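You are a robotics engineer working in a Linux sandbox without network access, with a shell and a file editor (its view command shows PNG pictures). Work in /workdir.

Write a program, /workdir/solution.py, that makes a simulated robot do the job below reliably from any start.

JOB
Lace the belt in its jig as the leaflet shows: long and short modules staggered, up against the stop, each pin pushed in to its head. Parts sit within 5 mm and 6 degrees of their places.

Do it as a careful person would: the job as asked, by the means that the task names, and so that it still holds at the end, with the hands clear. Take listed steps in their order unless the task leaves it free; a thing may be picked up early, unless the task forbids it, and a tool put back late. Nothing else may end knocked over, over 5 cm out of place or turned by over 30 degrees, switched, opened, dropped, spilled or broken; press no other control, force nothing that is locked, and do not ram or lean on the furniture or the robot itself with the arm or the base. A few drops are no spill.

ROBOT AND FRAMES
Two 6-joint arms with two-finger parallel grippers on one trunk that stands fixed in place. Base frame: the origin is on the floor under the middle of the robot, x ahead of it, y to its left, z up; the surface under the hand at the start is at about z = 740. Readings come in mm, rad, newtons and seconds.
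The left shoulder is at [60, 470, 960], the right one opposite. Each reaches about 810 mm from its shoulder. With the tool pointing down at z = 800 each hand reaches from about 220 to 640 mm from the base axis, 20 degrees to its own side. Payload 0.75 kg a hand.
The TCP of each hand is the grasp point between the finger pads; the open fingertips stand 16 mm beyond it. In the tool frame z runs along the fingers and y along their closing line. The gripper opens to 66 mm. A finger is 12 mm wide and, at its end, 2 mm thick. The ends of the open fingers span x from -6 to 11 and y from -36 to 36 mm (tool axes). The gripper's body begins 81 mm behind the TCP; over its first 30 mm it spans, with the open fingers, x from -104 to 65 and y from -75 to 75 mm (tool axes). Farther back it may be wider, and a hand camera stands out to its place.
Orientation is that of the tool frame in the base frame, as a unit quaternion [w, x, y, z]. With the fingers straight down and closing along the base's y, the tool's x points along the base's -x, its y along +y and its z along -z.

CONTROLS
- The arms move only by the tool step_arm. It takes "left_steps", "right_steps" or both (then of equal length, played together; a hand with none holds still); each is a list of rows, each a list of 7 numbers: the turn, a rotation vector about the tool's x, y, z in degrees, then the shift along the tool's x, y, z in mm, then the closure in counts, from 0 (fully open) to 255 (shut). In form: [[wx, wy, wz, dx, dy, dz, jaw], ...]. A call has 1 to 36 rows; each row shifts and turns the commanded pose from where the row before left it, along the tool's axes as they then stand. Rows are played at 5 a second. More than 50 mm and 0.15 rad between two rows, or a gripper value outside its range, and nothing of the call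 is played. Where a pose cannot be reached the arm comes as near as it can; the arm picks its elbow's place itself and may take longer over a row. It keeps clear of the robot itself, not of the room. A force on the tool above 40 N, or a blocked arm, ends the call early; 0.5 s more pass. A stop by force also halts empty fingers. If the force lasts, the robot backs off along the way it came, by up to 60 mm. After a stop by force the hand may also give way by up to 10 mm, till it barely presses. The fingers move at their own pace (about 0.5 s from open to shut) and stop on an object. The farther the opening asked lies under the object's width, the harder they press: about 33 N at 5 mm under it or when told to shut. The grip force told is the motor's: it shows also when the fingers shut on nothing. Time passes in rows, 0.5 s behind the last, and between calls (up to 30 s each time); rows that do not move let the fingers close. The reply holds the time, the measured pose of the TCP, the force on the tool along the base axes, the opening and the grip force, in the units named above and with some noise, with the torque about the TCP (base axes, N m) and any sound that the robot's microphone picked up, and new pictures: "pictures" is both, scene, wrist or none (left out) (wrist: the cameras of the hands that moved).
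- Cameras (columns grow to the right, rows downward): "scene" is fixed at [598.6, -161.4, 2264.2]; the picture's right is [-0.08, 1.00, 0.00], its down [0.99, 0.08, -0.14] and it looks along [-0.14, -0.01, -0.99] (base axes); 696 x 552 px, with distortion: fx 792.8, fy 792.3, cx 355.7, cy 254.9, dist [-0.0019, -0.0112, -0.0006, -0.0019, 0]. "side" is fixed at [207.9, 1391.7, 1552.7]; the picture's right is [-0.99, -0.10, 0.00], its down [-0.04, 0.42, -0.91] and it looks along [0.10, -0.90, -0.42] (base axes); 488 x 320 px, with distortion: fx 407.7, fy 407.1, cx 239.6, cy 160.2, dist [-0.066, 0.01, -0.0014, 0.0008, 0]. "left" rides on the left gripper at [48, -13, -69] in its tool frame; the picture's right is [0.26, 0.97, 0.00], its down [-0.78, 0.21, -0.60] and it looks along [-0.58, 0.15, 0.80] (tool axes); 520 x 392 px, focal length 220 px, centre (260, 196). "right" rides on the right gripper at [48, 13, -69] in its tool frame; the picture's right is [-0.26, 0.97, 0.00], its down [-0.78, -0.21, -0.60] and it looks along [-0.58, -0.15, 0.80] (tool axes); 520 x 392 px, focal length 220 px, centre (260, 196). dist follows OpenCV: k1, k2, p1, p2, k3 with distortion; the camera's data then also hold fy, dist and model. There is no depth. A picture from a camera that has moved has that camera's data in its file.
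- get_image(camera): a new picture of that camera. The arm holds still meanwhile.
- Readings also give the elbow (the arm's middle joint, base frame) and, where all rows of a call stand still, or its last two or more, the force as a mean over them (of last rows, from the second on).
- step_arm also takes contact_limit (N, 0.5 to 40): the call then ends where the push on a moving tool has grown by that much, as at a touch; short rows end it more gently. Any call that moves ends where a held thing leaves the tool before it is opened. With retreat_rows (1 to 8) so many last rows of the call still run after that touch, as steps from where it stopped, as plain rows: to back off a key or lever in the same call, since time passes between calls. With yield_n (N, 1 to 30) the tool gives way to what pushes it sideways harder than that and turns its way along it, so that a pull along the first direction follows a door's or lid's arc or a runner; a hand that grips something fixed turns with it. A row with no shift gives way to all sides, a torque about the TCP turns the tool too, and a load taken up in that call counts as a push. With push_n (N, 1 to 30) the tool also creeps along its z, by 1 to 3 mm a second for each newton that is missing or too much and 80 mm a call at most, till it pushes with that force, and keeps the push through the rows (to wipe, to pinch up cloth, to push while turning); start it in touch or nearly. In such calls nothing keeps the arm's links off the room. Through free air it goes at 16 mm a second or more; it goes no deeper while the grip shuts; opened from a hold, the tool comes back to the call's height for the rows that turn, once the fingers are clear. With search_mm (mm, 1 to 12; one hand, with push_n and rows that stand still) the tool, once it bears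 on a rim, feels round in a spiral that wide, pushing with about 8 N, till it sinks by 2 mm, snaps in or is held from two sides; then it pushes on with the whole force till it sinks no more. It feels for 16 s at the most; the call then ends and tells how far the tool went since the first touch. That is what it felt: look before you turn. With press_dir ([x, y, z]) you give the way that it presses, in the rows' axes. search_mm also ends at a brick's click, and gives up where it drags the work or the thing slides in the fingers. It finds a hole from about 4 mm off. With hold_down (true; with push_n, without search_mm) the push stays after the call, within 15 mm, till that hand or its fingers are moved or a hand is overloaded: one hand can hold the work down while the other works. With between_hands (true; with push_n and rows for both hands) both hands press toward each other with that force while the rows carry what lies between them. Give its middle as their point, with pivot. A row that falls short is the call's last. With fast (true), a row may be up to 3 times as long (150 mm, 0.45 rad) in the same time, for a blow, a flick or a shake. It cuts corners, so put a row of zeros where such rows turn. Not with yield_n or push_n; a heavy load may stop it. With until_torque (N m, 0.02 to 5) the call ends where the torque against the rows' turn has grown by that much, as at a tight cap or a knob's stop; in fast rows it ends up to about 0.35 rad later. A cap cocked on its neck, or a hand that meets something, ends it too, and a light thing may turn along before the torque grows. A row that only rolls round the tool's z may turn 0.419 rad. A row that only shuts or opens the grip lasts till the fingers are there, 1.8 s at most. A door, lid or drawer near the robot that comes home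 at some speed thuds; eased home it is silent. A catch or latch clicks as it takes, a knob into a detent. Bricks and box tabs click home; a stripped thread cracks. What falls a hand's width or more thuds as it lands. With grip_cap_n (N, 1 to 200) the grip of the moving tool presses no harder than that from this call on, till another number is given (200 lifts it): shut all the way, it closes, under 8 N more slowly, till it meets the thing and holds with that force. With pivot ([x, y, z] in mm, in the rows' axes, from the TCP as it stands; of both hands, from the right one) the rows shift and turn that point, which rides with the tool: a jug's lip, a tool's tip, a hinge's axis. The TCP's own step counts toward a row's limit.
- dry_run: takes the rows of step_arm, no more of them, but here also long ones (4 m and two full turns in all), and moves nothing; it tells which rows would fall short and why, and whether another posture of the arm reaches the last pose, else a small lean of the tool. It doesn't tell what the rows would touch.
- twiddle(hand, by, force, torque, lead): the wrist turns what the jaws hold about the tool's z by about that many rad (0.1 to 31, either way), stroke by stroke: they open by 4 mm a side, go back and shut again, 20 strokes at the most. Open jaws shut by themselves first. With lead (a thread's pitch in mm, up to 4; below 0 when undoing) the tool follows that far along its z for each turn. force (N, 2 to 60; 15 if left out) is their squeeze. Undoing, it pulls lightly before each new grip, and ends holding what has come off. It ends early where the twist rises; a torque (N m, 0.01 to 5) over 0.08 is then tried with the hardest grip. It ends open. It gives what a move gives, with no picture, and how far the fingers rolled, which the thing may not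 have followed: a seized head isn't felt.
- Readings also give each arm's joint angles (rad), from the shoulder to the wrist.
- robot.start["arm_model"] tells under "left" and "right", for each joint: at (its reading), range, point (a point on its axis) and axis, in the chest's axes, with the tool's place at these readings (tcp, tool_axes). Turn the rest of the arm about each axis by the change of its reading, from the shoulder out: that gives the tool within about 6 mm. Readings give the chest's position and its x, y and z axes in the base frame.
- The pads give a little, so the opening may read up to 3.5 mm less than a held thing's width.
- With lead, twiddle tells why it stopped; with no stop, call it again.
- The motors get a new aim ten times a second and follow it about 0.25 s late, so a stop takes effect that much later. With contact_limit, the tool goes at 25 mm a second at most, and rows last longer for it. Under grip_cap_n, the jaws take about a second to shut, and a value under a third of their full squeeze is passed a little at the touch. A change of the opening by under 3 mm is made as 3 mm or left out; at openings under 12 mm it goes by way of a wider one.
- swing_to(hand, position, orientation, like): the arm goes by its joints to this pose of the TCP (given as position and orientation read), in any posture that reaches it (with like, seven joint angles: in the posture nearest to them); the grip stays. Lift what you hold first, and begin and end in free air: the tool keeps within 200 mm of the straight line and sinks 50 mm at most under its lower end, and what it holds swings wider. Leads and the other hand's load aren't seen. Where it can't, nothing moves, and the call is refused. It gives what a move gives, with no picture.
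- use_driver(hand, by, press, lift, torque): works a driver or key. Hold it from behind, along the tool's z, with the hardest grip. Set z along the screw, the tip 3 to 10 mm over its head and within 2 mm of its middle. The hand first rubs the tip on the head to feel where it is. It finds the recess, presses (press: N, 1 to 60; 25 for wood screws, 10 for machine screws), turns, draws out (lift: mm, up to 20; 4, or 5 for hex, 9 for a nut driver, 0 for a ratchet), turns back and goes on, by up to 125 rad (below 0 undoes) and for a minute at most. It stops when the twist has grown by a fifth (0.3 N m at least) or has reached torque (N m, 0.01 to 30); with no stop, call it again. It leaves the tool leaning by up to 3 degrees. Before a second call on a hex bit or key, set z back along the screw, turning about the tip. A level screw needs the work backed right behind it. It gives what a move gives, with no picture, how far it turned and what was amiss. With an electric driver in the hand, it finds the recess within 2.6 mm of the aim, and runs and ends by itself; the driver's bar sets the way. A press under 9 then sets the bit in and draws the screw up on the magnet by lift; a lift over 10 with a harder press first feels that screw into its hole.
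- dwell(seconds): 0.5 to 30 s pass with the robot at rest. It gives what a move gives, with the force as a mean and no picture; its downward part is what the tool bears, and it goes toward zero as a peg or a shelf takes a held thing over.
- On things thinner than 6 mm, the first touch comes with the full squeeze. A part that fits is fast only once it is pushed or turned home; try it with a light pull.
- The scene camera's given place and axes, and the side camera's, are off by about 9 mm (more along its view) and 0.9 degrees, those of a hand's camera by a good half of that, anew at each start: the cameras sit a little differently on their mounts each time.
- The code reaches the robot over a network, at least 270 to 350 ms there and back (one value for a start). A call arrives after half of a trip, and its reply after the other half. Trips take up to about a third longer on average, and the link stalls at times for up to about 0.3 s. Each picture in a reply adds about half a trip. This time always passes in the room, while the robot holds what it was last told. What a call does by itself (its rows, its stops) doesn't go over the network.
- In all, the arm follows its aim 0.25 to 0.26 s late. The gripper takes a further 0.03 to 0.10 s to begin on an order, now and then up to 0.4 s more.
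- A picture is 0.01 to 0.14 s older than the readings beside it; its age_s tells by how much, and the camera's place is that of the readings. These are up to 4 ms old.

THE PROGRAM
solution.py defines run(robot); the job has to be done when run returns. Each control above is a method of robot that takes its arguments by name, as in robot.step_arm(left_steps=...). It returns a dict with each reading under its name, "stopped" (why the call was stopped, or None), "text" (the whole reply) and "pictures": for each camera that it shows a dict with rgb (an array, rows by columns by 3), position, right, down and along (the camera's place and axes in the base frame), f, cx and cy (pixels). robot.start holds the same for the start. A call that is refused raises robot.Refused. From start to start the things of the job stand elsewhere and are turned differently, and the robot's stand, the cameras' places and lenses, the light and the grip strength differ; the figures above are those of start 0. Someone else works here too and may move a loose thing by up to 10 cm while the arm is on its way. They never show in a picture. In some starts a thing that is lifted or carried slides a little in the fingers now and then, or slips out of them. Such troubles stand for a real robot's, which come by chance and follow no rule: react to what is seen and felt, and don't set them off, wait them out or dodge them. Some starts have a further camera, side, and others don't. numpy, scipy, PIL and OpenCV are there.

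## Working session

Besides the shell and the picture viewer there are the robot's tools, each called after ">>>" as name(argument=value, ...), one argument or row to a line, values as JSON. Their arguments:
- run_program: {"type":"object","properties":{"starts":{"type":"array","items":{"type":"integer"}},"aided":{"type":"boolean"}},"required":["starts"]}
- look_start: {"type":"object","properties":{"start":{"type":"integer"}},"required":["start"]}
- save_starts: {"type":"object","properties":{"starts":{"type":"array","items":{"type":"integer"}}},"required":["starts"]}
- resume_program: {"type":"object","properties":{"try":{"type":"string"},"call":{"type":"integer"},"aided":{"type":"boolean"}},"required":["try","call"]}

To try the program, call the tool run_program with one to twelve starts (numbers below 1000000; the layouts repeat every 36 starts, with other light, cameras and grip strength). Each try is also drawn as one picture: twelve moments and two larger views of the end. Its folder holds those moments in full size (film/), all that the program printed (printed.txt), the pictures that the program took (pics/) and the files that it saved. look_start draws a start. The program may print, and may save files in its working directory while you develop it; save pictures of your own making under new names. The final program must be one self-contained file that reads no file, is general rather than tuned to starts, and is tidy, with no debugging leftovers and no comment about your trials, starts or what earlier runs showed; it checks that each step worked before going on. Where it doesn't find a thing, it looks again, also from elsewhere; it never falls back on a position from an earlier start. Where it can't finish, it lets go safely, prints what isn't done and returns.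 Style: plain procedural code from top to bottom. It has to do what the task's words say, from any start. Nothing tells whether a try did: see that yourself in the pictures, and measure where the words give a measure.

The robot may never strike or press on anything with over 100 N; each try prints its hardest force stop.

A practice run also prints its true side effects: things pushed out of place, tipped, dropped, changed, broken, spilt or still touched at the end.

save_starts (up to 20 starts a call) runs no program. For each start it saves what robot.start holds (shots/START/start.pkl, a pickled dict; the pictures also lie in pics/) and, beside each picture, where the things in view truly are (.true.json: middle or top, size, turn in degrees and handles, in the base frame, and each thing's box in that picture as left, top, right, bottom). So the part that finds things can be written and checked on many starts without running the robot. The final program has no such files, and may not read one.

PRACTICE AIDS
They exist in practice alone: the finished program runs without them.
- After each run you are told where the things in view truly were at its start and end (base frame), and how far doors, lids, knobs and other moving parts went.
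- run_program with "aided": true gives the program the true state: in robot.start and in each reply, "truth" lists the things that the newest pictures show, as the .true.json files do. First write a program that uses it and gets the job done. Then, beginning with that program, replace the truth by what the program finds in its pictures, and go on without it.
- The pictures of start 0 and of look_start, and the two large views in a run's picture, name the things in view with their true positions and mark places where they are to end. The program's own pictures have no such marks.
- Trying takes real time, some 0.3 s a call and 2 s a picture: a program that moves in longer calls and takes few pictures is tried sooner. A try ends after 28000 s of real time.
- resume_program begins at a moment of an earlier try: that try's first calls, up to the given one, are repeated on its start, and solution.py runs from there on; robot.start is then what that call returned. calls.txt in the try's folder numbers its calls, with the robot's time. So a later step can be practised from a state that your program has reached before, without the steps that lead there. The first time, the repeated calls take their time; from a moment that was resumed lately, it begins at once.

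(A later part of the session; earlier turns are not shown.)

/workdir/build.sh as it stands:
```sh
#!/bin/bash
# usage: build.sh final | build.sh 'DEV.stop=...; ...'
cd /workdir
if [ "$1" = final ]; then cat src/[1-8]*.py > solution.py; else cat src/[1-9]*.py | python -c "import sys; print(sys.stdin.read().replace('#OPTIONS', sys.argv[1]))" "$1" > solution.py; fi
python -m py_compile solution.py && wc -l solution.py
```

```bash
cd /workdir && cp -r src w/src_v23 && ./build.sh final && cp solution.py w/final_v3.py && sed -n 1,420p solution.py
```

```text
1805 solution.py
"""Lace a modular belt in its jig: five staggered rows against the stop, joined by four pins.

A Kalman filter fed with edges from the hand cameras keeps the places of all parts together with
the errors of the arms and cameras. Modules are pinched by one knuckle and slid into the row
before; pins are threaded in from the open side and pushed home with the shut fingers.
Lengths are in mm; poses are 4x4 matrices in the base frame.
"""
from collections import Counter
from itertools import product
from types import SimpleNamespace

import cv2
import numpy as np
from numpy.linalg import inv, norm
from scipy.ndimage import map_coordinates
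from scipy.optimize import linprog
from scipy.spatial.transform import Rotation

TABLE = 740.0
BENCH = (150, 860, -960, 540)
HANDS = ("left", "right")
JOINTS = [0, 1, 3, 4, 5, 6]
ARM_LENGTH, HAND_LENGTH, ELBOW_OFFSET, FULL_OPENING = 606.0, 200.0, 0.196, 66.0

# Module frame: x along the hinges, y toward the stop, origin under the middle.
CELLS = {"long": 8, "short": 4}
CELL, KNUCKLE, BODY, HINGE, RADIUS, BORE, THICK = 12.5, 11.5, 11.4, 19.0, 7.0, 3.3, 14.0
ROWS, PITCH, BELT_WIDTH = 5, 38.0, 150.0
# Jig frame: origin on the plate in the corner of rail and stop, x along the stop, y into the stop.
JIG_WIDTH, JIG_LENGTH, JIG_HEIGHT, FENCE_WIDTH, FENCE_HEIGHT, BEVEL = 150.0, 263.5, 18.0, 12.0, 12.0, 0.25
# Pin frame: x from the point to the head, origin in the middle.
PIN_HALF, PIN_RADIUS, PIN_CONE, HEAD_RADIUS, HEAD_THICK, PIN_REST = 76.0, 3.0, 5.0, 5.0, 4.0, 18.8
# The fingers end at z = 16 of the tool frame; their tips span x = -3.1 to 6.7.
TIP_Z, TIP_BACK, TIP_FRONT = 16.0, -3.1, 6.7
# Boxes in the tool frame round the fingers' roots, their rail, the stalk behind, the camera and the wrist.
GRIPPER = np.array([((-40, -70, -81), (16, 70, -46)), ((-42, -78, -125), (40, 78, -81)),
                    ((-104, -25, -125), (0, 25, -81)), ((0, -35, -125), (82, 35, -52)),
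                    ((-55, -55, -260), (55, 55, -125))])
FINGERS = np.array([(-14, -36, -46), (12, 36, TIP_Z)])
HULL = np.array([point for box in (FINGERS, *GRIPPER[:3]) for point in product(*np.linspace(*box, 3).T)])
# The robot keeps its grippers out of the box that ends at this x, y (to either side) and z, where its own body is.
ROBOT_BODY = (178.0, 660.0, 845.0)
# Shoulder, elbow, forearm and wrist of an arm that is drawn in.
FOLDED = np.array([-0.15, 2.2, 0.0, 1.1])
PINCH_OPENING, CARRY_HEIGHT, PIN_REACH, ATTEMPTS = 20.0, 46.0, 50.0, 10

# Per joint, in rad: the sag under the arm's weight and the dead band to either side of it (each with
# its growth per metre of reach), the scatter of where a move ends, and the error that changes with posture.
SAG = np.array([(0, -0.002, -0.010, 0, 0, 0), (0, -0.035, 0, 0, 0, 0)])
DEAD_BAND = np.array([(0.0052, 0.0023, 0.0068, 0.002, 0.0013, 0.0042), (0, 0.0185, 0, 0, 0, 0)])
SCATTER = np.array([0.002, 0.0015, 0.0022, 0.003, 0.003, 0.0035])
BEND_SPREAD = np.array([0.002, 0.003, 0.003, 0.005, 0.005, 0.005])

COLOUR_MIX = {"module": (-0.4, 0, 1), "fence": (-1, 1, 0), "plate": (-1, 0, 1), "pin": (-1, 0, 1),
              "fingers": (-1, 0, 0.5)}
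CHANNELS = tuple(COLOUR_MIX)
# By how many pixels things look larger than they are, the spread of that, and of its change along them.
GLOW = {"module": (0.25, 0.2, 0.0), "pin": (-0.2, 0.6, 0.4)}
# How far a held thing may shift between two looks (mm and degrees, tool axes): creeping, sliding, nearly lost.
SLIDES = {"module": [(0.3, 0.03, 0.3, 0.05, 0.5, 0.05), (2, 0.5, 2, 1.5, 5, 1.5), (6, 1, 6, 3, 15, 3)],
          "pin": [(0.25, 0.005, 0.25, 0.005, 0.6, 0.005), (2, 0.02, 2, 0.03, 5, 0.03), (6, 0.1, 6, 0.3, 15, 0.3)]}
EDGE_NOISE, GOOD_FIT, SURE_FIT = 0.35, 0.5, 0.8
TABLE_COLOUR = np.array([170.0, 130.0, 100.0], np.float32)


class Trouble(Exception):
    """A step did not work."""


# ---------------------------------------------------------------- poses

def pose(position=(0, 0, 0), rotation=np.eye(3)):
    matrix = np.eye(4)
    matrix[:3, :3], matrix[:3, 3] = rotation, position
    return matrix


def shift(x=0.0, y=0.0, z=0.0):
    return pose((x, y, z))


def turn(axis, degrees):
    return pose(rotation=Rotation.from_euler(axis, degrees, degrees=True).as_matrix())


def from_twist(twist):
    return pose(twist[:3], cv2.Rodrigues(np.array(twist[3:], float))[0])


def to_twist(matrix):
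    return np.r_[matrix[:3, 3], Rotation.from_matrix(matrix[:3, :3]).as_rotvec()]


def adjoint(matrix):
    """Carries twists from a frame into the frame in which it is given."""
    result = np.kron(np.eye(2), matrix[:3, :3])
    result[:3, 3:] = np.cross(matrix[:3, 3], matrix[:3, :3].T).T
    return result


def amounts(x, y, z, about_x, about_y, about_z):
    """A twist from three lengths and three angles in degrees."""
    return np.r_[x, y, z, np.radians([about_x, about_y, about_z])]


def apply(matrix, points):
    return np.asarray(points, float) @ matrix[:3, :3].T + matrix[:3, 3]


def heading(matrix):
    return np.degrees(np.arctan2(matrix[1, 0], matrix[0, 0]))


def lying(x, y, z, degrees):
    return shift(x, y, z) @ turn("z", degrees)


def wrap(degrees, period=360.0):
    return (degrees + period / 2) % period - period / 2


# ---------------------------------------------------------------- finding things in a picture

def stated_camera(picture):
    axes = np.array([picture["right"], picture["down"], picture["along"]]).T
    return pose(picture["position"], Rotation.from_matrix(axes).as_matrix())


def project(picture, points):
    """Pixels of points that are given in the camera's frame."""
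    flat = points[..., :2] / np.maximum(points[..., 2:], 1.0)
    if picture.get("dist") is not None:
        k1, k2, p1, p2, k3 = picture["dist"]
        x, y = flat[..., 0], flat[..., 1]
        r2 = np.minimum(x * x + y * y, 2.0)
        gain = 1 + r2 * (k1 + r2 * (k2 + r2 * k3))
        flat = np.stack([x * gain + 2 * p1 * x * y + p2 * (r2 + 2 * x * x),
                         y * gain + 2 * p2 * x * y + p1 * (r2 + 2 * y * y)], -1)
    return flat * [picture["f"], picture.get("fy", picture["f"])] + [picture["cx"] - 0.5, picture["cy"] - 0.5]


def balanced(rgb):
    """The picture with exposure and colour cast taken out, by the wood of the table."""
    image = cv2.GaussianBlur(rgb.astype(np.float32), (0, 0), 0.7)
    pixels = image[::3, ::3].reshape(-1, 3)
    red, green, blue = pixels.T
    wood = pixels[(red > 1.1 * green) & (red < 1.7 * green) & (green > 1.06 * blue) & (red > 45)]
    if len(wood) < 200:
        return image
    wood = wood[wood[:, 0] >= np.percentile(wood[:, 0], 35)]
    return image * (TABLE_COLOUR / np.median(wood, axis=0))


def contrast(image, channel):
    """A mix of colours in which such things are brighter than their surroundings."""
    return image @ np.array(COLOUR_MIX[channel], np.float32)


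def is_ivory(red, green, blue):
    """Tells the colour of the long modules from the bluish grey of the short ones."""
    return green > 190 + 600 * (blue / max(red, 1) - 1)


def outline(kind):
    """Rectangles (x0, x1, y0, y1) that make up a thing from above, and the height of that outline."""
    if kind == "jig":
        return [(-FENCE_WIDTH, 0, -JIG_LENGTH, 0), (-FENCE_WIDTH, JIG_WIDTH, 0, FENCE_WIDTH)], FENCE_HEIGHT - 2
    if kind == "pin":
        return [(2 - PIN_HALF, PIN_HALF, -PIN_RADIUS, PIN_RADIUS),
                (PIN_HALF - HEAD_THICK, PIN_HALF, -HEAD_RADIUS, HEAD_RADIUS)], 0.0
    half = (CELLS[kind] * CELL - 1) / 2
    boxes = [(-half, half, -BODY, BODY)]
    for cell in range(CELLS[kind]):
        x, side = knuckle_x(kind, cell), 1 if cell % 2 else -1
        boxes.append((x - KNUCKLE / 2, x + KNUCKLE / 2, 0, side * (HINGE + RADIUS - 1)))
    return boxes, THICK


def knuckle_x(kind, cell):
    """Middle of a knuckle; even cells point away from the stop, odd ones toward it."""
    return (cell + 0.5 - CELLS[kind] / 2) * CELL


def stencil(kind, degrees, grid):
    """The turned outline as an image (rows along x), centred on the thing's origin."""
    corners = [apply(turn("z", degrees), [(a, c, 0), (b, c, 0), (b, d, 0), (a, d, 0)])[:, 1::-1]
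               for a, b, c, d in outline(kind)[0]]
    half = int((np.abs(corners).max() + 10) / grid)
    size = 2 * half + 1
    image = np.zeros((4 * size, 4 * size), np.uint8)
    for corner in corners:
        cv2.fillConvexPoly(image, np.round((corner / grid + half) * 4 + 1.5).astype(np.int32), 255)
    return cv2.resize(image, (size, size), interpolation=cv2.INTER_AREA).astype(np.float32) / 255


def detect(picture, camera, kind, level, region, hidden=None, grid=2.0):
    """Things of one kind that lie at a level within region (x0, x1, y0, y1): [(score, pose)], best first."""
    xs, ys = np.arange(region[0], region[1], grid), np.arange(region[2], region[3], grid)
    plane = np.stack([*np.meshgrid(xs, ys, indexing="ij"), np.full((len(xs), len(ys)), level + outline(kind)[1])], -1)
    points = apply(inv(camera), plane)
    pixels = project(picture, points).astype(np.float32)
    view = cv2.remap(balanced(picture["rgb"]), pixels, None, cv2.INTER_LINEAR)
    clear = np.ones(picture["rgb"].shape[:2], np.float32) if hidden is None else (~hidden).astype(np.float32)
    clear = cv2.remap(clear, pixels, None, cv2.INTER_NEAREST) * (points[..., 2] > 20).astype(np.float32)
    value = contrast(view, {"jig": "fence", "pin": "pin"}.get(kind, "module"))
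    low, high = {"jig": (10, 60), "pin": (15, 90), "long": (35, 130), "short": (30, 90)}[kind]
    value = np.clip((value - low) / (high - low), 0, 1) * clear
    angles = {"jig": np.arange(-135, -44, 1.5), "pin": np.arange(-180, 180, 2.5)}.get(kind, np.arange(-180, 0, 5.0))
    best, best_angle = np.zeros_like(value), np.zeros_like(value)
    for angle in angles:
        shape = stencil(kind, angle, grid)
        window = cv2.dilate((shape > 0.3).astype(np.float32), np.ones((int(14 / grid) | 1,) * 2, np.uint8))

        def total(image, weight):
            return cv2.filter2D(image, -1, weight, borderType=cv2.BORDER_CONSTANT)

        count, inside = total(clear, window) + 1e-3, total(clear, shape)
        plain, square = total(value, window), total(value * value, window)
        spread = np.maximum(square - plain * plain / count, 0) + 0.006 * window.sum()
        model = np.maximum(total(clear, shape * shape) - inside * inside / count, 0) + 1.0
        score = (total(value, shape) - plain * inside / count) / np.sqrt(spread * model)
        score *= np.clip(inside / shape.sum(), 0, 1) ** 0.4
        best_angle[score > best] = angle
        best = np.maximum(best, score)
    found = []
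    while best.max() > 0.5 and len(found) < 12:
        i, j = np.unravel_index(best.argmax(), best.shape)
        place, score = lying(xs[i], ys[j], level, best_angle[i, j]), best[i, j]
        near = np.abs(apply(inv(place), plane)[..., :2])
        best[(near < {"jig": (999, 999), "pin": (110, 12), "long": (80, 34), "short": (36, 34)}[kind]).all(-1)] = 0
        if kind in CELLS:
            body = (near < (CELLS[kind] * CELL / 2 - 5, 8)).all(-1) & (clear > 0)
            if not body.any() or is_ivory(*np.median(view[body], axis=0)) != (kind == "long"):
                continue
        found.append((float(score), place))
    return found


# ---------------------------------------------------------------- edges of things

def stretch(start, end, outward, count, channel, margin=0.1):
    """Samples of a straight edge; each row is point, direction, outward side and picture channel."""
    start, way = np.array(start, float), np.subtract(end, start)
    points = start + np.linspace(margin, 1 - margin, count)[:, None] * way
    return np.hstack([points, np.tile(np.r_[way / norm(way), outward, CHANNELS.index(channel)], (count, 1))])


def arc(centre, spokes, radius, outward, channel):
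    """Samples of a circle round the x axis, like those of stretch; outward is 1, or -1 for a hole."""
    count = len(spokes)
    return np.c_[centre + radius * spokes, np.cross((1, 0, 0), spokes), outward * spokes,
                 np.full(count, CHANNELS.index(channel))]


def end_face(half, end):
    """The bore and the lower rim of a module's left (end = -1) or right (end = 1) face."""
    angles = np.radians(np.arange(0, 360, 20))
    spokes, centre = np.c_[0 * angles, end * np.sin(angles), -np.cos(angles)], (end * half, end * HINGE, RADIUS)
    return [arc(centre, spokes, BORE, -1, "module"), arc(centre, spokes[:4], RADIUS, 1, "module"),
            stretch((end * half, -end * BODY, 0), (end * half, end * HINGE, 0), (0, 0, -1), 10, "module")]


def module_edges(kind, eye):
    half, edges = (CELLS[kind] * CELL - 1) / 2, []
    for cell in range(CELLS[kind]):
        x, side = knuckle_x(kind, cell), 1 if cell % 2 else -1
        gap = (max(-half, x - CELL + KNUCKLE / 2), min(half, x + CELL - KNUCKLE / 2))
        edges.append(stretch((gap[0], -side * BODY, THICK), (gap[1], -side * BODY, THICK), (0, -side, 0), 5, "module"))
        toward = (side * eye[1] - HINGE, eye[2] - RADIUS)
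        grazing = np.arctan2(toward[1], toward[0]) - np.arccos(min(RADIUS / norm(toward), 1.0))
        rim = [(side * (HINGE + RADIUS * np.cos(a)), RADIUS + RADIUS * np.sin(a))
               for a in (np.pi / 2, max(grazing, 0.0) / 2 + np.pi / 5, grazing)]
        for flank in (-1, 1):
            at = x + flank * KNUCKLE / 2
            edges.append(stretch((at, side * BODY, THICK), (at, *rim[0]), (flank, 0, 0), 4, "module", 0.18))
            if grazing < 0.9:
                edges.append(stretch((at, *rim[0]), (at, *rim[1]), (flank, 0, 0), 2, "module", 0.2))
        if grazing > -0.3:
            outward = (0, side * np.cos(grazing), np.sin(grazing))
            edges.append(stretch((x - KNUCKLE / 2, *rim[2]), (x + KNUCKLE / 2, *rim[2]), outward, 5, "module"))
    for end in (-1, 1):
        edges.append(stretch((end * half, -BODY, THICK), (end * half, BODY, THICK), (end, 0, 0), 8, "module"))
        if end * eye[0] - half > 0.35 * eye[2] and norm(eye) < 180:
            edges += end_face(half, end)
    return np.vstack(edges)


def jig_edges(eye):
    """The rim of the fence's top face, and the open sides of the plate as they stand out against the table."""
    inner, outer, right, near, edges = BEVEL, FENCE_WIDTH - BEVEL, JIG_WIDTH, -JIG_LENGTH, []
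    rims = [((-inner, 0), (-inner, near), (1, 0), "fence"), ((-outer, outer), (-outer, near), (-1, 0), "fence"),
            ((0, inner), (right, inner), (0, -1), "fence"), ((-outer, outer), (right, outer), (0, 1), "fence"),
            ((right, 0), (right, outer), (1, 0), "fence"), ((-outer, near), (0, near), (0, -1), "fence"),
            ((right, 0), (right, near), (1, 0), "plate"), ((0, near), (right, near), (0, -1), "plate")]
    for start, end, facing, channel in rims:
        foot = channel == "plate" and np.dot(facing, eye[:2] - start) > 0
        z = FENCE_HEIGHT if channel == "fence" else -JIG_HEIGHT * foot
        count = 4 + int(norm(np.subtract(end, start)) / 5)
        edges.append(stretch((*start, z), (*end, z), (0, 0, -1) if foot else (*facing, 0), count, channel, 0.4 / count))
    return np.vstack(edges)


def pin_edges(eye):
    away = np.hypot(eye[1], eye[2])
    toward, across = np.array([0, eye[1], eye[2]]) / away, np.array([0, -eye[2], eye[1]]) / away
    axis, edges = np.array([1.0, 0, 0]), []
    for side in (-1, 1):
        out = side * across + toward * PIN_RADIUS / away
        shoulder, neck = (PIN_CONE - PIN_HALF) * axis + PIN_RADIUS * out, (PIN_HALF - 10) * axis + PIN_RADIUS * out
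        edges += [stretch(shoulder, neck, out, 40, "pin", 0.015),
                  stretch(-PIN_HALF * axis + 0.4 * PIN_RADIUS * out, shoulder, out, 6, "pin", 0.2)]
    for end, radius, span, count in ((1, HEAD_RADIUS, 1.0, 12), (-1, 0.4 * PIN_RADIUS, 0.4, 6)):
        facing, angles = 1 if end * eye[0] < PIN_HALF else -1, np.linspace(-span, span, count)
        spokes = np.outer(facing * np.cos(angles), toward) + np.outer(np.sin(angles), across)
        edges.append(arc(end * PIN_HALF * axis, spokes, radius, 1, "pin"))
        edges[-1][:, 6:9] = end * axis
    return np.vstack(edges)


def finger_edges(opening):
    edges = []
    for side in (-1, 1):
        y = side * opening / 2
        edges += [stretch((TIP_BACK, y, TIP_Z), (-17.4, y + 4 * side, -24), (-0.3, -side, 0), 24, "fingers"),
                  stretch((TIP_BACK, y, TIP_Z), (TIP_FRONT, y, TIP_Z), (0, 0, 1), 8, "fingers", 0.15),
                  stretch((TIP_FRONT, y + 2.3 * side, TIP_Z), (11.8, y + 12.9 * side, -9), (1, 0.2 * side, 0.2), 20,
                          "fingers")]
    return np.vstack(edges)


def finger_mask(picture, mount, opening):
    """The pixels of a hand camera that its own fingers cover."""
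    mask = np.zeros(picture["rgb"].shape[:2], np.uint8)
    blade = [(TIP_BACK, 0, TIP_Z), (TIP_FRONT, 0, TIP_Z), (TIP_FRONT, 2.3, TIP_Z),
             *product((-28, 22), (4, 34), (-52,))]
    root = [(14, 8, -24), (14, 32, -38), (14, 44, -50), *product((-40, 14), (4, 60), (-64, -78))]
    for side, corners in product((-1, 1), (blade, root)):
        pixels = project(picture, apply(inv(mount), np.add(corners, (0, opening / 2, 0)) * (1, side, 1)))
        cv2.fillConvexPoly(mask, cv2.convexHull(np.round(pixels).astype(np.int32)), 1)
    return cv2.dilate(mask, np.ones((9, 9), np.uint8)) > 0


def covered(kind, points, eye):
    """Which of the points a module hides from the eye; all are given in the module's frame."""
    hidden = np.zeros(len(points), bool)
    for level in (THICK, RADIUS, 2.0):
        below = (points[:, 2] < level - 1.5) & (eye[2] > level)
        share = (level - points[:, 2]) / np.maximum(eye[2] - points[:, 2], 1.0)
        x, y = (points + share[:, None] * (eye - points))[:, :2].T
        for x0, x1, y0, y1 in outline(kind)[0]:
            hidden |= below & (x > x0 - 1) & (x < x1 + 1) & (y > min(y0, y1) - 1.5) & (y < max(y0, y1) + 1.5)
    return hidden


def linearise(picture, place, samples):
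    """Pixels of edge samples, their outward normals, and how the pixels move with a twist of the thing."""
    points = apply(place, samples[:, :3])
    depth = np.maximum(points[:, 2:], 1.0)
    lens = place[None, :2, :3] - (points[:, :2] / depth)[:, :, None] * place[2, :3]
    lens *= picture["f"] / depth[:, :, None]
    along, outward = (lens @ samples[:, 3:6, None])[..., 0], (lens @ samples[:, 6:9, None])[..., 0]
    normals = along[:, ::-1] * (-1, 1) / (norm(along, axis=1, keepdims=True) + 1e-9)
    normals *= np.sign((normals * outward).sum(1, keepdims=True))
    return project(picture, points), normals, np.concatenate([lens, np.cross(samples[:, None, :3], lens)], -1)


def nearest_edges(view, samples, pixels, normals, radius):
    """How far outward of each sample the picture turns darker, and whether it does so at all."""
    steps = np.arange(-radius - 1.5, radius + 1.6, 0.5)
    line = pixels[:, None] + steps[None, :, None] * normals[:, None]
    channel = np.broadcast_to(samples[:, 9:], line.shape[:2])
    values = map_coordinates(view.channels, [channel, line[..., 1], line[..., 0]], order=1, mode="nearest")
    fall = values[:, :-2] - values[:, 2:]
    before, middle, after, steps = fall[:, :-2], fall[:, 1:-1], fall[:, 2:], steps[2:-2]
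    merit = middle * np.exp(-0.5 * (steps / (radius + 0.5)) ** 2) * (middle >= np.maximum(before, after))
    best = np.arange(len(pixels)), merit.argmax(1)
    curve = np.minimum(before[best] - 2 * middle[best] + after[best], -1e-6)
    return steps[best[1]] + 0.25 * np.clip((before[best] - after[best]) / curve, -1, 1), merit[best] > 3.5


def likely_starts(view, samples, pixels, normals, motion, spread):
    """Draws from the prior under which the edges meet the picture best."""
    draws = np.random.default_rng(0).normal(size=(int(min(60 * spread ** 1.5, 4000)), 6)) * 1.3
    score = np.zeros(len(draws))
    for channel in np.unique(samples[:, 9]).astype(int):
        use = np.flatnonzero(samples[:, 9] == channel)[::2]
        blur = np.clip(spread / 5, 1.0, 4.0)
        down, right = np.gradient(cv2.GaussianBlur(view.channels[channel], (0, 0), blur) * blur)
        at = (pixels[use] + np.einsum("nij,kj->kni", motion[use], draws)).astype(np.float32)
        fall = -cv2.remap(right, at, None, cv2.INTER_LINEAR) * normals[use, 0]
        fall -= cv2.remap(down, at, None, cv2.INTER_LINEAR) * normals[use, 1]
        score += np.tanh(fall / 12).sum(1)
    return [np.zeros(6), *draws[np.argsort(-score)[:5]]]


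def fit_edges(view, samples, mean, root, start, radius):
    """The pose near mean (prior: root times a unit normal) that lays the edges on those of the picture."""
    glow, even, sloping = GLOW.get(CHANNELS[int(samples[0, 9])], (0.0, 0.2, 0.0))
    x = samples[:, 0] - samples[:, 0].mean()
    glows, state = np.c_[even + 0 * x, sloping * x / (x.std() + 1)], np.r_[start, 0.0, 0.0]
    for radius in (radius, 0.6 * radius + 0.8, 0.3 * radius + 1.4, 2.0, 1.5):
        place = mean @ from_twist(root @ state[:6])
        pixels, normals, motion = linearise(view.picture, place, samples)
        offset, found = nearest_edges(view, samples, pixels, normals, radius)
        slopes = np.einsum("ni,nij->nj", normals, motion)
        jac = np.c_[slopes @ root, glows]
        goal = offset - glow + jac[:, :6] @ state[:6]
        for _ in range(3):
            weight = found / EDGE_NOISE ** 2 / (1 + ((goal - jac @ state) / max(0.4, radius / 4)) ** 2)
            state = np.linalg.solve(jac.T @ (jac * weight[:, None]) + np.eye(8), jac.T @ (weight * goal))
    slopes = np.c_[slopes, glows]
    information = slopes.T @ (slopes * weight[:, None]) + np.diag([0] * 6 + [1] * 2)
    pull = slopes.T @ (weight * (offset - glow))
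    tie = information[:6, 6:] @ inv(information[6:, 6:])
    return SimpleNamespace(place=place, quality=np.mean(found & (np.abs(goal - jac @ state) < 0.8)),
                           information=information[:6, :6] - tie @ information[6:, :6],
                           pull=pull[:6] - tie @ pull[6:], surprise=norm(state[:6]))


# ---------------------------------------------------------------- the arms' geometry
```

```bash
cd /workdir && sed -n 420,890p solution.py
```

```text
# ---------------------------------------------------------------- the arms' geometry

def new_arm(start, hand):
    model = start["arm_model"][hand]
    axes, points = np.array(model["axis"])[JOINTS], np.array(model["point"])[JOINTS]
    base = shift(*start["chest position"])
    return SimpleNamespace(
        base=base, shoulder=apply(base, points[1]), points=points, axes=axes / norm(axes, axis=1, keepdims=True),
        at=np.array(model["at"])[JOINTS], limits=np.array(model["range"])[JOINTS],
        tool=pose(model["tcp"], Rotation.from_matrix(np.array(model["tool_axes"]).T).as_matrix()),
        joints=np.array(model["at"])[JOINTS], command=None, jaw=0.0, opening=FULL_OPENING, held=None,
        drift=np.zeros(6), drift_variance=SCATTER ** 2)


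def forward(arm, joints):
    """The tool's pose at these joint angles, and the twist of each joint."""
    frame, axes, points = arm.base, [], []
    for axis, point, angle in zip(arm.axes, arm.points, joints - arm.at):
        axes.append(frame[:3, :3] @ axis)
        points.append(apply(frame, point))
        spin = cv2.Rodrigues(axis * angle)[0]
        frame = frame @ pose(point - spin @ point, spin)
    return frame @ arm.tool, np.hstack([np.cross(points, axes), axes]).T


def refine(arm, joints, target):
    for _ in range(3):
        frame, twists = forward(arm, joints)
        joints = joints + np.linalg.lstsq(adjoint(inv(frame)) @ twists, to_twist(inv(frame) @ target), rcond=None)[0]
    return joints


def inverse(arm, target):
    """Joint angles for a tool pose with the elbow up and the wrist bent down, or None out of reach."""
    wrist = target[:3, 3] - HAND_LENGTH * target[:3, 2] - arm.shoulder
    if not 150 < norm(wrist) < ARM_LENGTH - 4:
        return None
    bend = 2 * np.arccos(norm(wrist) / ARM_LENGTH)
    joints = np.array([arm.axes[0, 2] * np.arctan2(wrist[1], wrist[0]),
                       np.arccos(wrist[2] / norm(wrist)) - bend / 2 - ELBOW_OFFSET, bend + ELBOW_OFFSET, 0, 1, 0])
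    for joint, column in ((3, 2), (4, 2), (5, 0)):
        frame, twists = forward(arm, joints)
        axis, now, goal = twists[3:, joint], frame[:3, column], target[:3, column]
        joints[joint] += np.arctan2(axis @ np.cross(now, goal), now @ goal - (axis @ now) * (axis @ goal))
    return refine(arm, joints, target)


# ---------------------------------------------------------------- the filter

def put(w, name, value, spread, parent=None):
    """Enter a pose or a set of joint errors into the filter, or start it afresh."""
    index = w.index.setdefault(name, slice(6 * len(w.index), 6 * len(w.index) + 6))
    w.cov = np.pad(w.cov, (0, 6 * len(w.index) - len(w.cov)))
    w.value[name], w.parent[name] = value, parent
    w.cov[index, :] = w.cov[:, index] = 0
    w.cov[index, index] = np.diag(np.square(spread))


def loosen(w, name, spread, about=np.eye(4)):
    """Allow for a thing having been moved; about is a frame given in the thing's own."""
    root = adjoint(about) * spread
    w.cov[w.index[name], w.index[name]] += root @ root.T


def joint_errors(w, hand):
    return w.value[hand + " zero"] + w.value[hand + " bend"]


def chain(w, name):
    """Pose of a hand, camera or thing in the base frame, and its twist for each number in the filter."""
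    jac = np.zeros((6, len(w.cov)))
    if name in HANDS:
        frame, twists = forward(w.arm[name], w.arm[name].joints + joint_errors(w, name))
        jac[:, w.index[name + " zero"]] = jac[:, w.index[name + " bend"]] = twists
        return frame, jac
    frame, jac = chain(w, w.parent[name]) if w.parent[name] else (np.eye(4), jac)
    frame = frame @ w.value[name]
    jac[:, w.index[name]] += adjoint(frame)
    return frame, jac


def where(w, name):
    return chain(w, name)[0]


def relative(w, camera, name):
    """Pose of a thing in a camera's frame, and its twist for each number in the filter."""
    (eye, eye_jac), (frame, jac) = chain(w, camera), chain(w, name)
    return inv(eye) @ frame, adjoint(inv(frame)) @ (jac - eye_jac)


def update(w, camera, name, seen, noise):
    """Iterated Kalman step for one thing as one camera sees it."""
    before, change, carry = dict(w.value), np.zeros(len(w.cov)), np.eye(len(w.cov))
    for _ in range(3):
        place, jac = relative(w, camera, name)
        jac = jac @ carry
        miss = to_twist(inv(seen.place) @ place) - jac @ change
        gain = w.cov @ jac.T @ inv(np.eye(6) + seen.information @ (jac @ w.cov @ jac.T + noise))
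        change = gain @ (seen.pull - seen.information @ miss)
        for key, value in before.items():
            index = w.index[key]
            if value.ndim == 1:
                w.value[key] = value + change[index]
            else:
                step = from_twist(change[index])
                w.value[key], carry[index, index] = value @ step, adjoint(inv(step))
    cov = carry @ (w.cov - gain @ seen.information @ jac @ w.cov) @ carry.T
    w.cov = (cov + cov.T) / 2


def take_readings(w, reply):
    """Note joints and openings; the errors that change with posture fade as the joints move."""
    for hand, arm in w.arm.items():
        joints = np.array(reply[hand + "_joint angles"])[JOINTS]
        rotation = Rotation.from_quat(np.roll(reply[hand + "_orientation"], -1))
        read = pose(reply[hand + "_position"], rotation.as_matrix())
        frame, twists = forward(arm, joints)
        scale = np.array([0.01, 0.01, 0.01, 1, 1, 1])
        jac = np.vstack([scale[:, None] * (adjoint(inv(frame)) @ twists), np.eye(6)])
        joints = joints + np.linalg.lstsq(jac, np.r_[scale * to_twist(inv(frame) @ read), np.zeros(6)], rcond=None)[0]
        moved, index = np.abs(joints - arm.joints), w.index[hand + " bend"]
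        keep = np.exp(-norm(moved * (1, 1, 1, 0.5, 0.5, 0.25)) / 0.7)
        w.value[hand + " bend"] = w.value[hand + " bend"] * keep
        w.cov[index, :] *= keep
        w.cov[:, index] *= keep
        w.cov[index, index] += np.diag((1 - keep ** 2) * np.square(BEND_SPREAD) + np.minimum(moved / 3, 0.0005) ** 2)
        arm.joints, arm.opening = joints, reply[hand + "_opening"]


def new_world(robot):
    start = robot.start
    w = SimpleNamespace(robot=robot, value={}, parent={}, index={}, cov=np.zeros((0, 0)), kind={}, laid={},
                        threaded=set(), laced=set(), unfound={}, missed=Counter(), leaflet=np.zeros((0, 3)),
                        arm={hand: new_arm(start, hand) for hand in HANDS})
    put(w, "scene camera", stated_camera(start["pictures"]["scene"]), amounts(10, 10, 15, 1, 1, 1))
    for hand in HANDS:
        put(w, hand + " zero", np.zeros(6), np.radians([1.5, 1.5, 1.5, 2.2, 2.2, 2.2]))
        put(w, hand + " bend", np.zeros(6), BEND_SPREAD)
        put(w, hand + " fingers", np.eye(4), np.zeros(6), hand)
    take_readings(w, start)
    for hand in HANDS:
        mount = inv(where(w, hand)) @ stated_camera(start["pictures"][hand])
        put(w, hand + " camera", mount, amounts(4.5, 4.5, 5.5, 0.6, 0.6, 0.6), hand)
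    return w


# ---------------------------------------------------------------- looking

def visible_edges(w, view, name, place):
    eye, kind = inv(place)[:3, 3], w.kind.get(name)
    if kind is None:
        samples = finger_edges(view.opening)
    else:
        samples = module_edges(kind, eye) if kind in CELLS else jig_edges(eye) if kind == "jig" else pin_edges(eye)
    points = apply(place, samples[:, :3])
    x, y = project(view.picture, points).T
    rows, columns = view.hidden.shape
    inside = (points[:, 2] > 25) & (x > 3) & (x < columns - 4) & (y > 3) & (y < rows - 4)
    if kind is None:
        return samples[inside]
    at = y[inside].astype(int), x[inside].astype(int)
    head = (samples[inside, 0] == PIN_HALF) & view.near_blue[at]
    inside[inside] = head | ~view.hidden[at]
    frame = where(w, name)
    for other in w.kind:
        if inside.any() and other != name and w.kind[other] in CELLS:
            into = inv(where(w, other)) @ frame
            inside[inside] = ~covered(w.kind[other], apply(into, samples[inside, :3]), apply(into, eye))
    return samples[inside]


def sighting_noise(middle, eye):
    """Covariance of the error that all edges of one thing in one picture share."""
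    ray = eye - middle
    far = max(norm(ray) / 100, 0.8)
    along = pose(middle, Rotation.align_vectors([ray], [(0, 0, 1)])[0].as_matrix())
    slant = np.hypot(0.2 * far, 0.06 * far ** 2)
    root = adjoint(along) * amounts(0.08 * far, 0.08 * far, 0.18 * far ** 2, slant, slant, 0.05 * far)
    return root @ root.T


def refit(w, view, name, mean, root, place, radius):
    """Fit the edges that a thing shows at this place, starting from there; None if it shows too few."""
    samples = visible_edges(w, view, name, place)
    if len(samples) < 24:
        return None
    return fit_edges(view, samples, mean, root, np.linalg.solve(root, to_twist(inv(mean) @ place)), radius)


def best_fit(fits):
    return max(filter(None, fits), key=lambda fit: fit.quality - 0.002 * fit.surprise ** 2, default=None)


def measure(w, view, name, widest=7.0):
    """Fit one thing's edges and feed the filter, unless its place is more than widest mm in doubt."""
    mean, jac = relative(w, view.camera, name)
    samples = visible_edges(w, view, name, mean)
    if len(samples) < 24:
        return False
    noise = sighting_noise(samples[:, :3].mean(0), inv(mean)[:3, 3])
    variances, directions = np.linalg.eigh(jac @ w.cov @ jac.T + noise)
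    root = directions * np.sqrt(np.maximum(variances, 0))
    pixels, normals, motion = linearise(view.picture, mean, samples)
    spread = np.percentile(norm(motion @ root, axis=(1, 2)), 70)
    doubt = spread * np.median(apply(mean, samples[:, :3])[:, 2]) / view.picture["f"]
    lost = name == "jig" and doubt > 8
    if doubt > widest:
        return False
    if spread < 1.6:
        best = fit_edges(view, samples, mean, root, np.zeros(6), 2.0 + 2 * spread)
    else:
        radius = min(3.0 + spread / 2, 14.0)
        starts = likely_starts(view, samples, pixels, normals, motion @ root, spread)
        best = best_fit([fit_edges(view, samples, mean, root, start, radius) for start in starts])
        if lost:
            places = [best.place @ shift(*way) for far in range(-96, 97, 16) for way in ((far, 0), (0, far))]
            best = best_fit([refit(w, view, name, mean, root, place, radius) for place in places])
        best = best and refit(w, view, name, mean, root, best.place, 3.0)
        if not best:
            return False
    view.quality[name] = best.quality
    if best.quality < (SURE_FIT if lost else GOOD_FIT) or best.surprise > 7:
        return False
    update(w, view.camera, name, best, noise)
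    view.seen.add(name)
    return True


def follow(w, view, name, widest, shifts, about=np.eye(4)):
    """Measure a thing that may have shifted by any of these growing amounts; the least that fits well counts."""
    start, outcomes = (w.value, w.cov), []
    for level, spread in enumerate(shifts):
        w.value, w.cov = dict(start[0]), start[1].copy()
        loosen(w, name, spread, about)
        if measure(w, view, name, widest + 4 * norm(spread[:3]) * level):
            outcomes.append((view.quality[name] - 0.1 * level, view.quality[name], w.value, w.cov))
        if name not in view.quality or name in view.seen and view.quality[name] >= SURE_FIT:
            break
    w.value, w.cov = start
    if outcomes:
        _, view.quality[name], w.value, w.cov = max(outcomes, key=lambda outcome: outcome[0])
    return bool(outcomes)


def new_view(w, source, picture):
    image = balanced(picture["rgb"])
    near_blue = cv2.dilate((contrast(image, "pin") > 35).astype(np.uint8), np.ones((19, 19), np.uint8)) > 0
    view = SimpleNamespace(picture=picture, camera=source + " camera", near_blue=near_blue, seen=set(), quality={},
                           channels=np.stack([contrast(image, channel) for channel in CHANNELS]),
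                           hidden=np.zeros(image.shape[:2], bool))
    if source in HANDS:
        view.opening = w.arm[source].opening
        view.hidden = finger_mask(picture, w.value[view.camera], view.opening)
    return view


def snapshot(w, source):
    return new_view(w, source, w.robot.get_image(camera=source)["pictures"][source])


def measure_around(w, view, but=None):
    """Measure the things near a hand camera that have not been tried in this view, nearest first."""
    eye = where(w, view.camera)[:3, 3]
    distance = {name: norm(where(w, name)[:3, 3] - eye) for name in w.kind}
    distance["jig"] -= 150
    for name in sorted(distance, key=distance.get):
        if distance[name] < 300 and name not in view.quality and name != but:
            pushed = [amounts(2.5, 2.5, 0, 0, 0, 2.5)] if name in w.laid.values() and distance[name] < 150 else []
            follow(w, view, name, 80.0 if name == "jig" else 5.0, [np.zeros(6), *pushed])


# ---------------------------------------------------------------- searching

def loose(w, kind):
    return [name for name in w.kind if w.kind[name] == kind and name not in w.laid.values() and not w.parent[name]]


def missing(w, kind):
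    """How many things of a kind are neither in the belt nor known to lie somewhere."""
    return (ROWS - 1 - len(w.laced) if kind == "pin" else ROWS) - list(w.kind.values()).count(kind)


def over_plate(w, place, margin=0.0):
    x, y = (inv(where(w, "jig")) @ place)[:2, 3]
    return -margin < x < JIG_WIDTH + margin and -JIG_LENGTH - margin < y < margin


def half_size(kind):
    return (PIN_HALF, HEAD_RADIUS) if kind == "pin" else (CELLS[kind] * CELL / 2, HINGE + RADIUS)


def upper_sides(w, but=None):
    """Points all over the upper sides of the jig and of the things that lie about."""
    points = []
    for name, kind in w.kind.items():
        if name != but and not w.parent[name]:
            top = {"jig": FENCE_HEIGHT, "pin": PIN_RADIUS}.get(kind, THICK)
            boxes = [(*box, top) for box in outline(kind)[0]] + [(0, JIG_WIDTH, -JIG_LENGTH, 0, 0)] * (kind == "jig")
            grids = [np.mgrid[x0:x1:(2 + (x1 - x0) // 3) * 1j, y0:y1:(2 + abs(y1 - y0) // 3) * 1j, z:z:1j]
                     for x0, x1, y0, y1, z in boxes]
            points.append(apply(where(w, name), np.hstack([grid.reshape(3, -1) for grid in grids]).T))
    return np.vstack(points)


def ground(points, place, half):
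    """Height of the highest of the points, or of the table, under a rectangle at this place."""
    under = (np.abs(apply(inv(lying(*place[:3, 3], heading(place))), points)[:, :2]) < half).all(1)
    return points[under, 2].max(initial=TABLE)


def resting(kind, place, points):
    """The pose in which a module at this place comes to rest on the table and on the points."""
    upright, (x, y) = lying(*place[:2, 3], 0, heading(place)), np.subtract(half_size(kind), (1, 4))
    props = apply(inv(upright), points)
    props = np.vstack([props[(np.abs(props[:, :2]) < (x, y)).all(1)], list(product((-x, x), (-y, y), (TABLE,)))])
    plane = linprog((0, 0, 1), -np.c_[props[:, :2], np.ones(len(props))], -props[:, 2], bounds=(None, None)).x
    pitch, roll = np.degrees(np.arctan(plane[:2]))
    return upright @ shift(z=plane[2]) @ turn("y", -pitch) @ turn("x", roll)


def along_ray(eye, place, level):
    """A sighting of a module moved along the line of sight to another level."""
    ray = eye - place[:3, 3] - (0, 0, THICK)
    return shift(*ray * (level - place[2, 3]) / ray[2]) @ place


def ways_to_lie(w, view, name, kind, place):
    """Poses, each with its spread, that a thing may have where it was sighted; the likeliest comes first."""
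    if kind == "pin":
        return [(place, amounts(900, 900, 9, 0, 4, 30)), (place, amounts(900, 900, 14, 0, 10, 30))]
    ways = [(place, amounts(900, 900, 0.05, 0.05, 0.05, 30))]
    if kind == "jig":
        return ways
    eye, points = where(w, view.camera)[:3, 3], upper_sides(w, name)
    for (x, y), level in product(((0, 0), (5, 0), (-5, 0), (0, 5), (0, -5)), TABLE + np.arange(0, 37, 6)):
        guess = resting(kind, along_ray(eye, place, level) @ shift(x, y), points)
        if abs(guess[2, 3] - level) < 5 and all(norm((guess - way)[2] / (0.1, 0.15, 1, 5)) > 1 for way, _ in ways):
            ways.append((guess, amounts(900, 900, 3, 7, 5, 30)))
    buried = ground(points, place, np.subtract(half_size(kind), (8, 16))) > place[2, 3] + 1
    return ways[1:] + ways[:1] if buried else ways


def taken(w, kind, place, but=None):
    """Whether a sighting falls on a thing of its kind that is known already, or on the belt."""
    for name, other in w.kind.items():
        offset = np.abs((inv(where(w, name)) @ place)[:2, 3])
        if name != but and (other == kind or kind in CELLS and name in w.laid.values()):
            if (offset < ((90, 9) if kind == "pin" else (half_size(other)[0], 22))).all():
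                return True
    return False


def sightings(w, view, kind, region, but=None):
    """Scores and rough poses of the things of one kind that a view shows, leaving out known ones."""
    camera, found = where(w, view.camera), []
    for height in (PIN_REST,) if kind == "pin" else (0,) if view.camera == "scene camera" else (0, 15, 30):
        for score, place in detect(view.picture, camera, kind, TABLE + height, region, view.hidden):
            if kind in CELLS:
                on_plate = along_ray(camera[:3, 3], place, TABLE + JIG_HEIGHT)
                place = on_plate if over_plate(w, on_plate) else along_ray(camera[:3, 3], place, TABLE)
            if not taken(w, kind, place, but):
                found.append((score, place))
    return sorted(found, key=lambda sighting: -sighting[0])


def anchor(w, view, name, kind, place, afresh=True):
    """Take a rough pose as a measurement, then fit the edges for each way in which the thing may lie there."""
    start = best = GOOD_FIT, w.value, w.cov, w.kind
    doubt = 2.0 if view.camera == "scene camera" else 4.0
    for guess, spread in ways_to_lie(w, view, name, kind, place):
        from_camera = inv(where(w, view.camera)) @ guess
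        ray = np.r_[inv(from_camera)[:3, 3], 0, 0, 0] / norm(from_camera[:3, 3])
        information = np.diag(np.r_[1, 1, 1, 0, 0, (doubt / np.radians(2.5)) ** 2]) - np.outer(ray, ray)
        sighting = SimpleNamespace(place=from_camera, information=information / doubt ** 2, pull=np.zeros(6))
        w.value, w.cov, w.kind = dict(w.value), w.cov.copy(), {**w.kind, name: kind}
        if afresh or guess is not place:
            put(w, name, guess, spread)
        update(w, view.camera, name, sighting, np.zeros((6, 6)))
        if measure(w, view, name, 40.0) and view.quality[name] >= best[0]:
            best = view.quality[name], w.value, w.cov, w.kind
        _, w.value, w.cov, w.kind = start
        if best[0] >= SURE_FIT:
            break
    view.quality[name], w.value, w.cov, w.kind = best
    return best is not start


def end_width(w, view, name, end):
    """How wide the picture shows a pin at its point (end = -1) or at its head (end = 1)."""
    grid = [[(end * (PIN_HALF - x), y, 0) for y in np.arange(-8, 8.1, 0.25)] for x in np.arange(-4, 12, 0.5)]
    pixels = project(view.picture, apply(relative(w, view.camera, name)[0], grid)).astype(np.float32)
    blue = cv2.remap(view.channels[CHANNELS.index("pin")], pixels, None, cv2.INTER_LINEAR)
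    return (blue > max(0.45 * blue.max(), 30)).sum(1).max() * 0.25


def spot(w, view, name):
    """Find a thing that a hand camera does not show where it was expected."""
    kind, guess, jac = w.kind[name], where(w, name), relative(w, view.camera, name)[1]
    x, y = guess[:2, 3]
    ranked = []
    for score, place in sightings(w, view, kind, (x - 210, x + 210, y - 210, y + 210), name):
        place = place @ turn("z", 180 * (abs(wrap(heading(place) - heading(guess))) > 90))
        ranked.append((norm(place[:2, 3] - (x, y)) + abs(wrap(heading(place) - heading(guess))) - 150 * score, place))
    camera_known = np.trace((jac @ w.cov @ jac.T)[:2, :2]) < 12 ** 2
    return any(anchor(w, view, name, kind, place, camera_known) for _, place in sorted(ranked, key=lambda r: r[0])[:3])


def find_jig(w, view):
    found = detect(view.picture, where(w, view.camera), "jig", TABLE + JIG_HEIGHT, BENCH, view.hidden)
    return any(score > 0.65 and anchor(w, view, "jig", "jig", place) for score, place in found[:1])


def find_loose(w, view, kind):
    """Enter the loose things of one kind that a view shows and that are not known yet."""
    camera = where(w, view.camera)
    x, y = camera[:2, 3]
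    region = BENCH if view.camera == "scene camera" else (x - 250, x + 250, y - 250, y + 250)
    for score, place in sightings(w, view, kind, region):
        moved = where(w, view.camera) @ inv(camera) @ place
        place = along_ray(where(w, view.camera)[:3, 3], lying(*moved[:3, 3], heading(moved)), place[2, 3])
        if score > 0.7 and missing(w, kind) > 0 and not taken(w, kind, place):
            name = next(name for name in (f"{kind} {number}" for number in range(1, 9)) if name not in w.kind)
            anchor(w, view, name, kind, place @ turn("z", 180 * (kind == "pin" and place[1, 0] > 0)))


def find_leaflet(w, view):
    """Points, in the jig's frame, on the leaflet, which stands beyond the stop and leans away from the robot."""
    corner = where(w, "jig")[:3, 3]
    xs, ys = corner[0] + np.arange(15, 240, 3.0), corner[1] + np.arange(-600, 450, 3.0)
    plane = np.stack([*np.meshgrid(xs, ys, indexing="ij"), np.full((len(xs), len(ys)), TABLE)], -1)
    pixels = project(view.picture, apply(inv(where(w, view.camera)), plane)).astype(np.float32)
    paper = (cv2.remap(view.channels[CHANNELS.index("module")], pixels, None, cv2.INTER_LINEAR) > 62).astype(np.uint8)
    paper = cv2.morphologyEx(paper, cv2.MORPH_CLOSE, np.ones((2, 2), np.uint8))
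    shapes = cv2.findContours(paper, cv2.RETR_EXTERNAL, cv2.CHAIN_APPROX_SIMPLE)[0]
    if not shapes:
        return
    paper = cv2.drawContours(np.zeros_like(paper), [max(shapes, key=cv2.contourArea)], -1, 1, -1)
    paper = cv2.morphologyEx(paper, cv2.MORPH_OPEN, cv2.getStructuringElement(cv2.MORPH_ELLIPSE, (13, 13)))
    columns = np.flatnonzero(paper.any(0))
    if len(columns) < 40:
        return
    front = np.c_[xs[paper.argmax(0)[columns]], ys[columns]]
    inner = front[len(front) // 4:-len(front) // 4]
    line = np.polyfit(inner[:, 1], inner[:, 0], 1)
    foot = front[np.abs(front[:, 0] - np.polyval(line, front[:, 1])) < 8, 1]
    lean = np.array([0.55, -0.55 * line[0], 1.0])
    points = [np.array([np.polyval(line, y), y, TABLE]) + height * lean
              for y in np.linspace(foot[0] - 8, foot[-1] + 8, 36) for height in range(0, 271, 10)]
    w.leaflet = apply(inv(where(w, "jig")), points)


def look(w, hand, sought=None):
    """Take a picture with a hand camera and measure all that it shows; search for the sought thing."""
    view, held = snapshot(w, hand), w.arm[hand].held
    if held:
        slides = [amounts(*slide) for slide in SLIDES["pin" if w.kind[held] == "pin" else "module"]]
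        follow(w, view, held, 20.0, slides, inv(w.value[held]) @ shift(z=TIP_Z - 4))
    saved = dict(w.value), w.cov.copy()
    if sought and not (measure(w, view, sought, 16.0) and view.quality[sought] >= SURE_FIT):
        w.value, w.cov = saved
        view.seen.discard(sought)
        measure_around(w, view, sought)
        if not spot(w, view, sought):
            measure(w, view, sought, 16.0)
    measure_around(w, view, sought)
    return view


# ---------------------------------------------------------------- moving
```

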